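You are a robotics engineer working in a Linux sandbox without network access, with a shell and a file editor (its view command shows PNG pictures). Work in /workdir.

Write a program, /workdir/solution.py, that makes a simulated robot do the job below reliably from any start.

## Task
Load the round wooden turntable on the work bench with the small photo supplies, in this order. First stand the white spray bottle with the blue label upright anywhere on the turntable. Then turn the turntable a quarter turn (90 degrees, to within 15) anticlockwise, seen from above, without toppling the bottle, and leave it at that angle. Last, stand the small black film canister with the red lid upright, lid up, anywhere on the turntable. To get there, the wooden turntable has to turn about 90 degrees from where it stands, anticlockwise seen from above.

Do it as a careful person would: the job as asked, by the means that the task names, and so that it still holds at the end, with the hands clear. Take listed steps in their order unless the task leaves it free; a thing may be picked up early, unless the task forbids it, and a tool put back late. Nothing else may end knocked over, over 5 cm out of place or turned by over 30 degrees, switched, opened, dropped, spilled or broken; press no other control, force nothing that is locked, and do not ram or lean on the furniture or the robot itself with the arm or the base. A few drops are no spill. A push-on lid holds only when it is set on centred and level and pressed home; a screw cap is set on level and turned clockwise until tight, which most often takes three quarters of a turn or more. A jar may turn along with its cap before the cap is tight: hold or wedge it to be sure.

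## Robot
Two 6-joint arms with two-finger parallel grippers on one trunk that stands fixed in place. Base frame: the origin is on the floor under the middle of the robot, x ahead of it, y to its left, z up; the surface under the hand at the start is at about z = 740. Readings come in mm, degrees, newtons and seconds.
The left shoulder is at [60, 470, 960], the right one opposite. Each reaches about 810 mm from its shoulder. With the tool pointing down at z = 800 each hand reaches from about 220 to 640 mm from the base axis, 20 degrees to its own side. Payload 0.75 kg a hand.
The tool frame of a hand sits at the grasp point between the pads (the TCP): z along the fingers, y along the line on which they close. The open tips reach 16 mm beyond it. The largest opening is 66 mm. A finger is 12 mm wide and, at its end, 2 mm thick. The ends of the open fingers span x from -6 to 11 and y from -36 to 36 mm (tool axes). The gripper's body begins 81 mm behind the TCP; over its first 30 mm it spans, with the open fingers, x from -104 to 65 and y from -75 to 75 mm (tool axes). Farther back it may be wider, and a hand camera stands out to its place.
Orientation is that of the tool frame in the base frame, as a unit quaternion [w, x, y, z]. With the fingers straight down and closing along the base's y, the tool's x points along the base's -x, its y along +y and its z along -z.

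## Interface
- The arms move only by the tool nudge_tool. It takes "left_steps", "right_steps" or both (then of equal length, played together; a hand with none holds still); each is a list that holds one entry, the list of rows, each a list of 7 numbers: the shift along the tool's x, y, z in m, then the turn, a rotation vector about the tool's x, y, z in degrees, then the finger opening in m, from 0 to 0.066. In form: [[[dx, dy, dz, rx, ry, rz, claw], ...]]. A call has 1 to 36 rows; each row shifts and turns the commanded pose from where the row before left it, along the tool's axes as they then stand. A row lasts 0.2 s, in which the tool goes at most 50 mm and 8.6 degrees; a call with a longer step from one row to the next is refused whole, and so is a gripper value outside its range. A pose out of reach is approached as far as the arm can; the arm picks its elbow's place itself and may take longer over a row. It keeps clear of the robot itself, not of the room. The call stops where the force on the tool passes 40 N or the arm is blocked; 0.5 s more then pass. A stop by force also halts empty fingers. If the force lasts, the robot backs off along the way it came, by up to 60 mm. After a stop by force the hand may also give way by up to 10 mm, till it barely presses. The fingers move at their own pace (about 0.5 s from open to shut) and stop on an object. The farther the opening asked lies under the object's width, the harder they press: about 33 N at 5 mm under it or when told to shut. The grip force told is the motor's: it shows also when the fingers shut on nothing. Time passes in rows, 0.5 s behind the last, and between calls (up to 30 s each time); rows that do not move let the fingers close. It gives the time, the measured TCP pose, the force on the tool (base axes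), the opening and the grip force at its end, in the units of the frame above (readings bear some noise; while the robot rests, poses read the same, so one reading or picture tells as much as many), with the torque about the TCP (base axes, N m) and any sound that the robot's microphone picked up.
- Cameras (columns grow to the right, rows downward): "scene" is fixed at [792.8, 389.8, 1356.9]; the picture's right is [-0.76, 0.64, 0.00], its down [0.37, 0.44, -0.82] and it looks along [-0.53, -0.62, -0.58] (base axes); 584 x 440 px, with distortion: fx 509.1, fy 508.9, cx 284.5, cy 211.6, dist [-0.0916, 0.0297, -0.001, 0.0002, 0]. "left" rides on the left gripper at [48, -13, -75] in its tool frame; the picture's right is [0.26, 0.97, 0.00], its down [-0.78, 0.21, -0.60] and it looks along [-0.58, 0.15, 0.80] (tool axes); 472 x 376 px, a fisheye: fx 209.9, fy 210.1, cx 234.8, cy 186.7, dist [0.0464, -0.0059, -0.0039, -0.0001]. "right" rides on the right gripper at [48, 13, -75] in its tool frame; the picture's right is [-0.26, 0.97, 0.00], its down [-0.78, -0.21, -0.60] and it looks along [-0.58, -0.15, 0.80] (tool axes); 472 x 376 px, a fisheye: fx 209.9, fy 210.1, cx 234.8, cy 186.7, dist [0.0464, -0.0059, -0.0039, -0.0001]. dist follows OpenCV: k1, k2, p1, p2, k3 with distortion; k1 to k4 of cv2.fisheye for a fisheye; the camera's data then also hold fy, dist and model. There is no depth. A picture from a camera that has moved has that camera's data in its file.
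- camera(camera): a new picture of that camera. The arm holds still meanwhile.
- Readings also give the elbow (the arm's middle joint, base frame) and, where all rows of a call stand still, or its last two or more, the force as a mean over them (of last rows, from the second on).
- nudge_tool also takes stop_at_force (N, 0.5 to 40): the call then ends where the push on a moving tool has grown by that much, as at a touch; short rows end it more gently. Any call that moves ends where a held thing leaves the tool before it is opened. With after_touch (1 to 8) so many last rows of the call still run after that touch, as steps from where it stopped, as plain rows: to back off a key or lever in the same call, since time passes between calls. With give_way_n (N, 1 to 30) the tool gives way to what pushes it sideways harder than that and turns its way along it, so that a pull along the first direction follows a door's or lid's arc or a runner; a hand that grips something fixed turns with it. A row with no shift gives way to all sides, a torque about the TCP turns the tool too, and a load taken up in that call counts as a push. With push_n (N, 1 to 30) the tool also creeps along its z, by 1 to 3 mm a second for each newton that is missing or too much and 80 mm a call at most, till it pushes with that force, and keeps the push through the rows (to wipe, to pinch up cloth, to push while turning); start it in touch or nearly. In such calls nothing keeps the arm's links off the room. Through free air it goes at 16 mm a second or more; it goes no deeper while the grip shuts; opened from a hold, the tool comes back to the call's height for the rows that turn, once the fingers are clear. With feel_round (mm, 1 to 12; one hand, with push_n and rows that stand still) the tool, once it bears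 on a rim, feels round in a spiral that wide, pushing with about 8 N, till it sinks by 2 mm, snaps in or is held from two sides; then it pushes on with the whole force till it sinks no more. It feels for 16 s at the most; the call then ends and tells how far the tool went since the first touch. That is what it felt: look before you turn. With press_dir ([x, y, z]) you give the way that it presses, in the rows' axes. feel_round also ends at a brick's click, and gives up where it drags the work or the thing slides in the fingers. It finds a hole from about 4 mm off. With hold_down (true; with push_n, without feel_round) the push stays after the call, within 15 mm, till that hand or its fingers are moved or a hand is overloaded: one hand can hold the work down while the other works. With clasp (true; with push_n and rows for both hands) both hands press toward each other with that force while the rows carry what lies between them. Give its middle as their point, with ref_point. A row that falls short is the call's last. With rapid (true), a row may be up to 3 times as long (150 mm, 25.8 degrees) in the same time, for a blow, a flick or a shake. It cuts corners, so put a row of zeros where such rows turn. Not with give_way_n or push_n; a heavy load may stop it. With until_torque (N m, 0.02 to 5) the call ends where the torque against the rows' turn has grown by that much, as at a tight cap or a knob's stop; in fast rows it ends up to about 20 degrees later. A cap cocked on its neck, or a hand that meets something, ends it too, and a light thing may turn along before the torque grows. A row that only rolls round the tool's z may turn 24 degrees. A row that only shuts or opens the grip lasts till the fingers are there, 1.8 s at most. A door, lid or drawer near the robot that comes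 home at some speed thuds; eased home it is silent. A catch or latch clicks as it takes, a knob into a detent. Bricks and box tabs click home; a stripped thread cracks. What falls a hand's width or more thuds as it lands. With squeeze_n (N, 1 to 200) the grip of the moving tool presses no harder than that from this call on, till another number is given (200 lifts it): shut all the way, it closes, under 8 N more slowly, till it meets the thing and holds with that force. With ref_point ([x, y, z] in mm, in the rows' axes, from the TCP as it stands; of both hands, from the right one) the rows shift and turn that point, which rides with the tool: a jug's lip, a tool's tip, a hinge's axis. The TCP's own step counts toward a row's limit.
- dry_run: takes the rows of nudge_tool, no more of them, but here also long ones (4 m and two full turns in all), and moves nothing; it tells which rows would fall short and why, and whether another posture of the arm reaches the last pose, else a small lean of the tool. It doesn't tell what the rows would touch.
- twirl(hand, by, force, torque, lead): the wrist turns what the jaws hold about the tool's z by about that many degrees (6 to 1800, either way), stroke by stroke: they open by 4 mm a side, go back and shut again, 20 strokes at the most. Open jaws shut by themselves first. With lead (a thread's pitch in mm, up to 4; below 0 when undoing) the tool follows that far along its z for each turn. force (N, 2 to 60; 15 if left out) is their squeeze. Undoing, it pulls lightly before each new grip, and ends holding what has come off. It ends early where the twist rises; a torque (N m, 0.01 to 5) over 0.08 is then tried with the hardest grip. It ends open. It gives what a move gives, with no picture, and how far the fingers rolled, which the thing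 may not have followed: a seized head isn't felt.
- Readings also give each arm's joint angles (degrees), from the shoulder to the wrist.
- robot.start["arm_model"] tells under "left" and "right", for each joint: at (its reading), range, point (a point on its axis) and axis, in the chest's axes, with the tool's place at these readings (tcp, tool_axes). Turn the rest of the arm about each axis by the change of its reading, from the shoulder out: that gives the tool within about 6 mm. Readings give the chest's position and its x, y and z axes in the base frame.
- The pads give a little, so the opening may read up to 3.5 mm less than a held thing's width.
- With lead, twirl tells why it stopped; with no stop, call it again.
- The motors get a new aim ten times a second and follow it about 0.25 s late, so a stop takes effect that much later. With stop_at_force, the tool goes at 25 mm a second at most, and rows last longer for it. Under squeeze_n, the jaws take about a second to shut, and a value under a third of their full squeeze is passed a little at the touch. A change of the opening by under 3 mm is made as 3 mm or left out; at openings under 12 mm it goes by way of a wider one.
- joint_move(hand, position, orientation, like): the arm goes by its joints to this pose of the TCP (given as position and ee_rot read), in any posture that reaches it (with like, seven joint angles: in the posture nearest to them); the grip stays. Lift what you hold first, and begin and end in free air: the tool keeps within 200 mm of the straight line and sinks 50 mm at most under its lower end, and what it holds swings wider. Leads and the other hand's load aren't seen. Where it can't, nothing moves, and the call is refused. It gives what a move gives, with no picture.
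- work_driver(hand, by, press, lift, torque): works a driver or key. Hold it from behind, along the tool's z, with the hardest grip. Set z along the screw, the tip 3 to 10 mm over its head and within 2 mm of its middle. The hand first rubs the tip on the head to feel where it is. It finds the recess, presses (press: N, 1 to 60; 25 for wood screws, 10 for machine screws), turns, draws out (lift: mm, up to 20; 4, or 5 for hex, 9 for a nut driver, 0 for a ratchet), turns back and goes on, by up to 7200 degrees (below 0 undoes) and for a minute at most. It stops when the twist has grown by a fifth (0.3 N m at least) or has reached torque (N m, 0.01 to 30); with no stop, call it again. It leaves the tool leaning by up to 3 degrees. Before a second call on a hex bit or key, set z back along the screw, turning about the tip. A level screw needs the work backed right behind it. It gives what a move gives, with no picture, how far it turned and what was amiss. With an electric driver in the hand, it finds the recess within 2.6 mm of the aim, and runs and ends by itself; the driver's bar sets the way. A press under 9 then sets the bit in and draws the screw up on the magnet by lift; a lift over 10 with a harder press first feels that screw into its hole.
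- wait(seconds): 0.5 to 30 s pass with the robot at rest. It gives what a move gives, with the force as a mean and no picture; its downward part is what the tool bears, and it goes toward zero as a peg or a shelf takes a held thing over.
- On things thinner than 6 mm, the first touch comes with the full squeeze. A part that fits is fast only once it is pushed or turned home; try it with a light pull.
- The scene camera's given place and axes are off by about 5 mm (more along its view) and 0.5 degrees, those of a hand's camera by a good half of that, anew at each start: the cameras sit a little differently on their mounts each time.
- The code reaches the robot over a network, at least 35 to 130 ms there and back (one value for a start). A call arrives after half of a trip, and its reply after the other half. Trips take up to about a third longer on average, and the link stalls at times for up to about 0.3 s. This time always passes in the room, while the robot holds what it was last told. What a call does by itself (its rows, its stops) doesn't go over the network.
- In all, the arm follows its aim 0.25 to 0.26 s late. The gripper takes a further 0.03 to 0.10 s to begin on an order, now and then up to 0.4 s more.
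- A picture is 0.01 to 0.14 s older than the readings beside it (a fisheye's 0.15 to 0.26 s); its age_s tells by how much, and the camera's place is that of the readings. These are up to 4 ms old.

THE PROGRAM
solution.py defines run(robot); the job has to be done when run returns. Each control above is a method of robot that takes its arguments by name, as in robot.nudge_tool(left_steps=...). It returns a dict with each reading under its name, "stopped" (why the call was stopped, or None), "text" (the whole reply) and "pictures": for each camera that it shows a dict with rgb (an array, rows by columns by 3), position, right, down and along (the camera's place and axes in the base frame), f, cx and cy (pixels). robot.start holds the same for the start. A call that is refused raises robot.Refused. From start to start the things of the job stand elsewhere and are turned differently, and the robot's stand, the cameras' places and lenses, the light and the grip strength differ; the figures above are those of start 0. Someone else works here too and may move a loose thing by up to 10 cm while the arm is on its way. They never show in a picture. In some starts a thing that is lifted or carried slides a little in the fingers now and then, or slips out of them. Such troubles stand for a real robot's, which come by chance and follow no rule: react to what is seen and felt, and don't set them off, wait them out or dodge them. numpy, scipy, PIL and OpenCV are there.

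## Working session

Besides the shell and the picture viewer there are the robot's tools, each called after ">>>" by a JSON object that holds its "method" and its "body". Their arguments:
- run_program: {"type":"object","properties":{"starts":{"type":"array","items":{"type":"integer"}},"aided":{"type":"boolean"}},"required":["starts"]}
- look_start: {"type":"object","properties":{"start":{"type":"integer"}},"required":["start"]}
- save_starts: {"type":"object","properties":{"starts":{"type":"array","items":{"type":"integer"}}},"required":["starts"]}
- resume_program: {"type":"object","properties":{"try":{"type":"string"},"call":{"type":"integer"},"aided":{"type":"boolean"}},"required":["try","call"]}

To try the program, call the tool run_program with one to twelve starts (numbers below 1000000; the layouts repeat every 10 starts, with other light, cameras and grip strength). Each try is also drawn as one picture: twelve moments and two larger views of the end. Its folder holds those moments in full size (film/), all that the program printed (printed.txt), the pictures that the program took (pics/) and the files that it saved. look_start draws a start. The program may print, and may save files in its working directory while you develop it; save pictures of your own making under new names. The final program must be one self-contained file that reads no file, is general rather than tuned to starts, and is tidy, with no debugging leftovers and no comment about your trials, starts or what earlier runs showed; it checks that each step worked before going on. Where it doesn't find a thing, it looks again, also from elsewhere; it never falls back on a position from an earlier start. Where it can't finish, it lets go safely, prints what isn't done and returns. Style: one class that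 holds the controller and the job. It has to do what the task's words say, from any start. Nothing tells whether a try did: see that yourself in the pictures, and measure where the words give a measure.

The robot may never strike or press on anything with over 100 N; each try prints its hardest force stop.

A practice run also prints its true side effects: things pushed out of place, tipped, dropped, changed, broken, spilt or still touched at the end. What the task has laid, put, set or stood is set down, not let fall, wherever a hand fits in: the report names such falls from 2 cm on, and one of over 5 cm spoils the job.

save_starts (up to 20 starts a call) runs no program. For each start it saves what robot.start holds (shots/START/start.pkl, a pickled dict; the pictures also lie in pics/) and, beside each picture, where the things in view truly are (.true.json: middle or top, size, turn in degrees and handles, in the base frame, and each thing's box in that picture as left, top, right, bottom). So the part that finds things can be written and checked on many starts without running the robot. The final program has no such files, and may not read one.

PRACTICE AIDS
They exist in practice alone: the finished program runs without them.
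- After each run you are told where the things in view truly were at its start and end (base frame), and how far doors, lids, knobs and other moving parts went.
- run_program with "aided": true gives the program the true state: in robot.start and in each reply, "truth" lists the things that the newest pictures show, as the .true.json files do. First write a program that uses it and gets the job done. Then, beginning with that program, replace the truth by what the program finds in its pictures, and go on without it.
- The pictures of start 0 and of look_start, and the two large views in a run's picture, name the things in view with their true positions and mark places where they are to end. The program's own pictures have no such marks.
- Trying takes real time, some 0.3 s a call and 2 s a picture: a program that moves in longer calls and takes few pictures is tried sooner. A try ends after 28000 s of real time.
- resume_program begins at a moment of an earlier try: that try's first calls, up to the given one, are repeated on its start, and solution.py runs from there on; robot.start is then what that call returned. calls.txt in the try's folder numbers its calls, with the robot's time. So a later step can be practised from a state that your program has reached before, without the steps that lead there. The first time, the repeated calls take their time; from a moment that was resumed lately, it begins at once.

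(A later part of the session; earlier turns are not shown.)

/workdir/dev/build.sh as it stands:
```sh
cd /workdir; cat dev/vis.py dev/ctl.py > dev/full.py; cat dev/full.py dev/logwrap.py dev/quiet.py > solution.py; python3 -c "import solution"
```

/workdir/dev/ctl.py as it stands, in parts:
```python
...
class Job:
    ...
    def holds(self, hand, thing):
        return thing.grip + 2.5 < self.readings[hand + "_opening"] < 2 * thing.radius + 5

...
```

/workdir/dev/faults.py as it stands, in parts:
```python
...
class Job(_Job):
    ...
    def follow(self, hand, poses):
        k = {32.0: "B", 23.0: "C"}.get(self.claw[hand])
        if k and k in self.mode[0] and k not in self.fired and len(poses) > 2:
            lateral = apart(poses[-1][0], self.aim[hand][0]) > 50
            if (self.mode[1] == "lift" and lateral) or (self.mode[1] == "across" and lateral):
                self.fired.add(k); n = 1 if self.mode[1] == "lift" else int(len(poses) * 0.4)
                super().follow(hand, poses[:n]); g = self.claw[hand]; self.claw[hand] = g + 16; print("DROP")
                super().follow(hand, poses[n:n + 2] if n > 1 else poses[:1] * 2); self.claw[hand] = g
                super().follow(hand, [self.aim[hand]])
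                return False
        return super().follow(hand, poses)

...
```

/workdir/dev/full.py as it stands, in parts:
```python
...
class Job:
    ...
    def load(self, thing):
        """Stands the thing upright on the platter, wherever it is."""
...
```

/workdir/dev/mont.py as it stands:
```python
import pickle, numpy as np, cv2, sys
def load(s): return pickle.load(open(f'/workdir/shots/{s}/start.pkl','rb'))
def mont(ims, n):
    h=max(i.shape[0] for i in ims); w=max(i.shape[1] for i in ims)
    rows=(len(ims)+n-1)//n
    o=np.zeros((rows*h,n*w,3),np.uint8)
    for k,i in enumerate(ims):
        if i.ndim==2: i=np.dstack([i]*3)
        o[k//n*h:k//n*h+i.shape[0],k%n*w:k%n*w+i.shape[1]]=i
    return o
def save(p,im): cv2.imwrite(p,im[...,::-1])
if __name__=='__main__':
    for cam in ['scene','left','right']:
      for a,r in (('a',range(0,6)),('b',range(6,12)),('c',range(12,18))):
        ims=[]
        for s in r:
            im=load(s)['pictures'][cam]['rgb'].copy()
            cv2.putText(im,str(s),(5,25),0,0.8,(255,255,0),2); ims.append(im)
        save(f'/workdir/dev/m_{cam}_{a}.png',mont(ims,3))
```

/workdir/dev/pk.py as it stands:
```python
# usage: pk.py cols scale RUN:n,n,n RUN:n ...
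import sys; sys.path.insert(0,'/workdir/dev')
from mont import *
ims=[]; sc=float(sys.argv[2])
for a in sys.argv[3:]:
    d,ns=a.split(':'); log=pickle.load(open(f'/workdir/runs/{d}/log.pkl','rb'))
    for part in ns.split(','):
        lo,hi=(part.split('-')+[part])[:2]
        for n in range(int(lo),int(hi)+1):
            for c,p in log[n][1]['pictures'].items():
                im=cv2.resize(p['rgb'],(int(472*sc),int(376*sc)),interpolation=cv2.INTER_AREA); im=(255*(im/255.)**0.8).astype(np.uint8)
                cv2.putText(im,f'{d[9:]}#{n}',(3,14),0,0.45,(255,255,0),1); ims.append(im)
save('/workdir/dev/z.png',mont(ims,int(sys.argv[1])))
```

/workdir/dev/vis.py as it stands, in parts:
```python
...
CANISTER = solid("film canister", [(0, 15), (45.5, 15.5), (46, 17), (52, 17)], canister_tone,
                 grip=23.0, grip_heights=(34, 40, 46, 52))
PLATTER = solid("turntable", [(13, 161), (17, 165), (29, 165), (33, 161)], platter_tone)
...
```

```bash
cd /workdir; cat dev/show.sh; grep -n "" runs/020_start146/out.txt | awk -F'#' '($2+0>=74 && $2+0<=96) {print}' | cut -c1-170; echo; grep "#1[6-9] \|#2[0-5] " runs/020_start142/out.txt | cut -c1-260
```

```text
# usage: show.sh RUN from to
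awk -v a=$2 -v b=$3 '/^  #[0-9]/{n=substr($1,2)+0} n>=a&&n<=b' /workdir/runs/$1/out.txt | sed 's/nudge //; s/, / /g; s/  */ /g; s/film canister/C/; s/spray bottle/B/; s/ t=[0-9.]*//' | cut -c1-125
106:  #74 nudge r n=1 t=105.0 [371.1, -517.4, 832.9] F[-1, -2, -9] op 26.7/22 j[-58, 21, 90]
107:  #75 cam right B[487, -292, 834]/0 T89.6 C[364, -506, 829]/1
109:  #76 nudge r n=20 t=109.9 [387.1, -307.4, 840.7] F[-8, -8, 2] op 25.6/16 j[-51, 24, 85]
110:  #77 cam right B[487, -292, 834]/0 T89.6 C[372, -299, 836]/2
112:  #78 nudge r n=6 t=111.9 [391.8, -305.0, 823.0] F[0, 3, 6] op 25.6/16 j[-61, 22, 95]
113:  #79 nudge r n=2 t=113.0 [392.2, -304.9, 819.1] F[2, 4, 6] op 25.6/16 j[-63, 21, 97]
114:  #80 nudge r n=1 t=113.9 [392.3, -305.4, 816.0] F[1, 2, 6] op 25.6/17 j[-64, 21, 98]
115:  #81 nudge r n=1 t=114.7 [392.4, -304.9, 812.9] F[2, 1, 5] op 25.6/16 j[-66, 21, 100]
116:  #82 nudge r n=1 t=115.5 [392.3, -305.3, 810.5] F[3, 2, 5] op 25.6/16 j[-67, 20, 102]
117:  #83 nudge r n=1 t=116.4 [391.8, -305.4, 807.8] F[1, 2, 5] op 25.6/16 j[-68, 20, 103]
118:  #84 nudge r n=1 t=117.2 [392.0, -305.1, 804.3] F[2, 1, 5] op 25.6/16 j[-70, 20, 105]
119:  #85 nudge r n=1 t=118.1 [393.0, -304.7, 803.8] F[3, 2, 8] op 25.6/16 j[-72, 20, 107]
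120:  #86 nudge r n=1 t=119.0 [393.7, -304.5, 803.3] F[-1, 0, 13] op 25.6/16 j[-74, 20, 108]
121:  #87 nudge r n=1 t=120.0 [395.0, -304.2, 802.4] F[-3, -1, 16] op 25.6/16 j[-76, 20, 110]
122:  #88 nudge r n=2 t=121.0 [393.7, -304.3, 801.8] F[1, 0, 5] op 25.4/15 j[-74, 20, 108]
123:  #89 cam right B[487, -292, 834]/0 T89.0 C[376, -295, 797]/0
124:  #90 nudge r n=1 t=123.1 [394.5, -303.7, 802.6] F[2, 1, 0] op 65.3/0 j[-75, 20, 110]
125:  #91 nudge r n=2 t=124.2 [385.7, -308.2, 809.0] F[3, 0, -9] op 65.3/0 j[-61, 21, 95]
126:  #92 nudge r n=9 t=126.6 [325.3, -304.3, 924.3] F[4, 2, -8] op 65.3/0 j[-34, 43, 72]
127:  #93 cam right B[487, -292, 834]/0 T89.0 C[377, -295, 798]/0
129:  #94 nudge r n=3 t=129.0 [323.8, -303.3, 986.7] F[2, -1, -10] op 65.3/0 j[-28, 55, 63]
130:  #95 joint r n=0 t=129.8 [324.1, -302.4, 989.2] F[-3, -1, -8] op 65.3/0 j[-27, 56, 62]
131:  #96 nudge r n=6 t=131.7 [328.8, -396.0, 1019.8] F[1, 2, -10] op 65.3/0 j[0, 63, 1]

  #16 nudge l n=1 t=23.6 [601.5, 425.1, 813.4] F[-10, 0, 3] op 37.5/32 j[2, 21, -3]
  #17 cam left B[593, 423, 801]/0 T-0.0 C[580, -155, 765]/0
  #18 nudge l n=7 t=26.1 [597.4, 425.7, 859.3] F[5, 0, 1] op 31.8/0 j[1, 30, -2] STOP stopped in row 7 (left hand): the held thing left the tool; the commanded pose is now the measured one
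  #19 nudge l n=1 t=27.5 [597.3, 425.7, 859.2] F[4, -1, 2] op 66.0/0 j[1, 30, -2]
  #20 nudge l n=2 t=28.5 [592.5, 426.0, 862.9] F[-2, 0, -10] op 66.0/0 j[1, 33, -2]
  #21 nudge l n=9 t=30.9 [539.7, 430.3, 988.4] F[17, -2, -1] op 66.0/0 j[1, 47, -2]
  #22 cam left B[599, 424, 801]/0 T-0.0 C[580, -155, 765]/0
  #23 nudge l n=1 t=32.5 [537.2, 430.5, 987.6] F[5, -1, -8] op 66.0/0 j[1, 48, -2]
  #24 joint l n=0 t=33.3 [536.1, 431.1, 987.9] F[-1, 0, -3] op 66.0/0 j[1, 48, -2]
  #25 nudge l n=8 t=35.4 [333.8, 397.7, 1024.5] F[14, -2, 4] op 66.0/0 j[0, 63, 0]
```

```bash
cd /workdir; cat > dev/t15.py <<'E'
import glob,pickle,numpy as np
from scipy.spatial.transform import Rotation as R
rows={23:[],32:[]}
for d in sorted(glob.glob('/workdir/runs/01[3-9]*/log.pkl')+glob.glob('/workdir/runs/02*/log.pkl')):
    log=pickle.load(open(d,'rb')); seq={23:[],32:[]}
    for n,(name,r,k) in enumerate(log):
        if name=='nudge_tool':
            h='left' if 'left_steps' in k else 'right'
            c=round(k[h+'_steps'][0][-1][6]*1000)
            if c in seq: seq[c].append((r[h+'_opening'],r[h+'_grip_force']))
    for c in seq:
        if seq[c]: rows[c].append((d.split('/')[-2].replace('start',''),seq[c][0],min(seq[c])))
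for c in rows:
    print(c, ' '.join(f"{n}:{a[0]}/{a[1]:.0f}>{b[0]}/{b[1]:.0f}" for n,a,b in sorted(rows[c],key=lambda x:x[2])[:24]), len(rows[c]), np.median([x[2] for x in rows[c]],0))
E
python3 dev/t15.py; python3 dev/pk.py 4 1 020_start146:67-77 >/dev/null; grep "#6[0-9] \|#7[0-5] \|take" runs/020_start146/out.txt | cut -c1-150
```

```text
23 016_130:28.0/32>23.1/0 016_134:28.0/26>23.1/0 016_133:28.4/32>23.3/0 020_146:26.7/22>25.4/15 014_102:26.0/21>26.0/21 013_12:26.5/16>26.4/15 018_135:27.3/32>27.3/31 015_101:27.6/32>27.3/32 017_135:27.5/33>27.3/32 014_107:27.7/25>27.4/24 020_148:27.6/28>27.4/27 013_29:27.6/31>27.4/31 014_105:27.4/32>27.4/31 014_108:27.4/32>27.4/32 020_145:27.5/26>27.5/19 015_126:27.5/24>27.5/24 014_113:27.5/26>27.5/24 015_19:28.5/32>27.5/28 015_124:27.8/32>27.5/30 013_19:27.8/33>27.5/31 016_135:27.7/32>27.5/31 017_133:27.6/32>27.5/32 020_142:27.6/19>27.6/18 015_128:27.6/28>27.6/28 59 [27.8 29.8]
32 016_139:38.6/32>31.6/0 020_142:37.5/32>31.8/0 016_131:38.9/27>31.9/0 016_136:36.9/32>32.2/0 016_137:38.3/32>32.3/0 016_132:38.2/30>32.4/0 020_146:35.5/19>35.3/18 015_13:36.5/32>35.6/29 015_128:35.9/23>35.8/22 014_109:36.6/32>36.2/30 020_143:36.3/19>36.3/19 020_144:36.4/23>36.4/17 014_119:37.0/32>36.8/32 020_149:37.2/24>37.2/24 014_107:37.3/29>37.3/28 013_23:38.5/33>37.7/30 015_127:37.7/31>37.7/31 014_108:37.7/32>37.7/32 018_132:37.8/24>37.8/23 017_132:38.2/27>37.8/26 014_113:37.8/32>37.8/32 015_124:37.8/32>37.8/32 015_122:38.4/33>38.2/32 020_145:38.6/33>38.3/32 62 [38.5 31.6]
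take [-0.7 -0.  -0.1] [-0.7 -0.  -0.1]
  #60 nudge r n=3 t=88.1 [342.5, -333.6, 987.5] F[0, 0, -9] op 65.9/0 j[-18, 64, 61]
  #61 joint r n=0 t=89.0 [343.0, -333.4, 988.4] F[-2, -1, -9] op 65.9/0 j[-18, 64, 61]
  #62 nudge r n=5 t=90.6 [302.2, -450.9, 996.5] F[10, 5, 2] op 65.9/0 j[-28, 63, 70]
  #63 nudge r n=5 t=92.3 [301.4, -455.0, 905.2] F[-1, 4, 8] op 65.9/0 j[-38, 44, 86]
  #64 cam right B[487, -292, 834]/0 T89.6 C[363, -505, 765]/0
  #65 nudge r n=6 t=95.3 [337.5, -493.1, 835.4] F[-2, 3, 4] op 65.9/0 j[-65, 23, 105]
  #66 cam right B[487, -292, 834]/0 T89.6 C[363, -505, 765]/0
  #67 nudge r n=3 t=97.4 [350.3, -506.5, 803.4] F[-11, 2, 5] op 65.9/0 j[-88, 19, 124]
  #68 cam right B[487, -292, 834]/0 T89.6 C[363, -505, 765]/0
  #69 nudge r n=6 t=100.3 [373.9, -517.0, 771.3] F[-10, 2, 7] op 65.9/0 j[-108, 19, 142]
take [-0.4 -0.6  0.3] [-0.4 -0.6  0.3]
  #70 nudge r n=1 t=101.6 [374.4, -517.3, 770.8] F[-10, -3, 7] op 26.7/22 j[-107, 19, 143]
  #71 cam right B[487, -292, 834]/0 T89.6 C[364, -504, 765]/0
  #72 nudge r n=7 t=104.0 [371.0, -516.9, 825.7] F[-1, -1, -8] op 26.7/22 j[-62, 20, 95]
  #73 cam right B[487, -292, 834]/0 T89.6 C[363, -506, 821]/1
  #74 nudge r n=1 t=105.0 [371.1, -517.4, 832.9] F[-1, -2, -9] op 26.7/22 j[-58, 21, 90]
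  #75 cam right B[487, -292, 834]/0 T89.6 C[364, -506, 829]/1
```

View /workdir/dev/z.png

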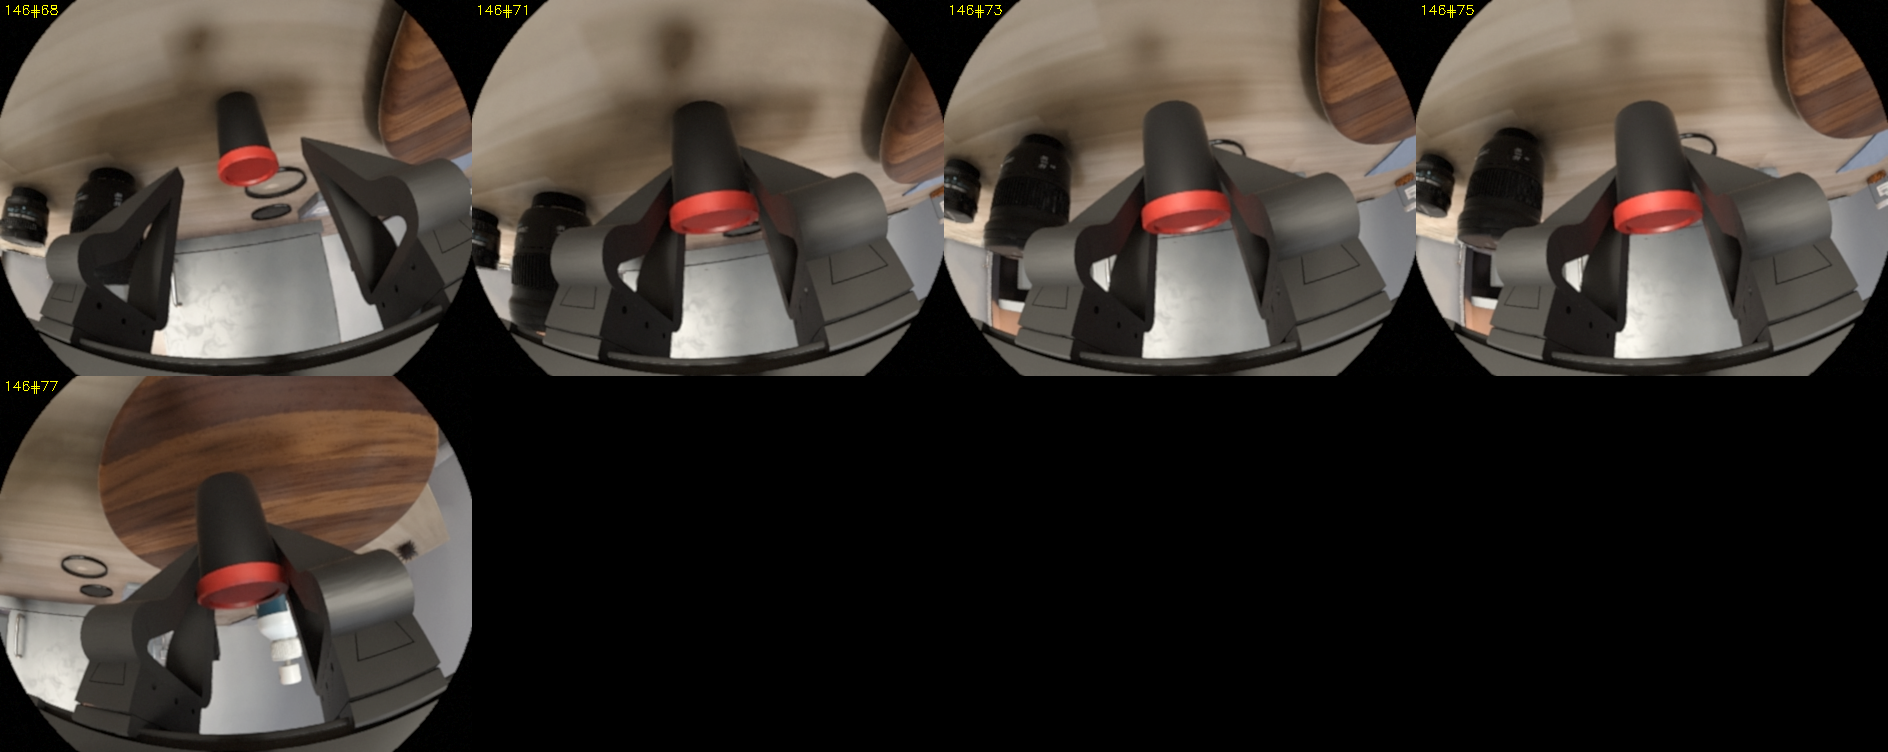

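```bash
cd /workdir; sed -i 's/return thing.grip + 2.5 < /return thing.grip + 1.5 < /' dev/ctl.py; sed -i 's/grip=23.0, grip_heights/grip=21.0, grip_heights/' dev/vis.py; sed -i 's/23.0: "C"/21.0: "C"/' dev/faults.py; diff dev/ctl.py dev/ctl_v6.py; diff dev/vis.py dev/vis_v6.py; sh dev/build.sh
```

```text
240c240
<         return thing.grip + 1.5 < self.readings[hand + "_opening"] < 2 * thing.radius + 5
---
>         return thing.grip + 2.5 < self.readings[hand + "_opening"] < 2 * thing.radius + 5
101c101
<                  grip=21.0, grip_heights=(34, 40, 46, 52))
---
>                  grip=23.0, grip_heights=(34, 40, 46, 52))
```

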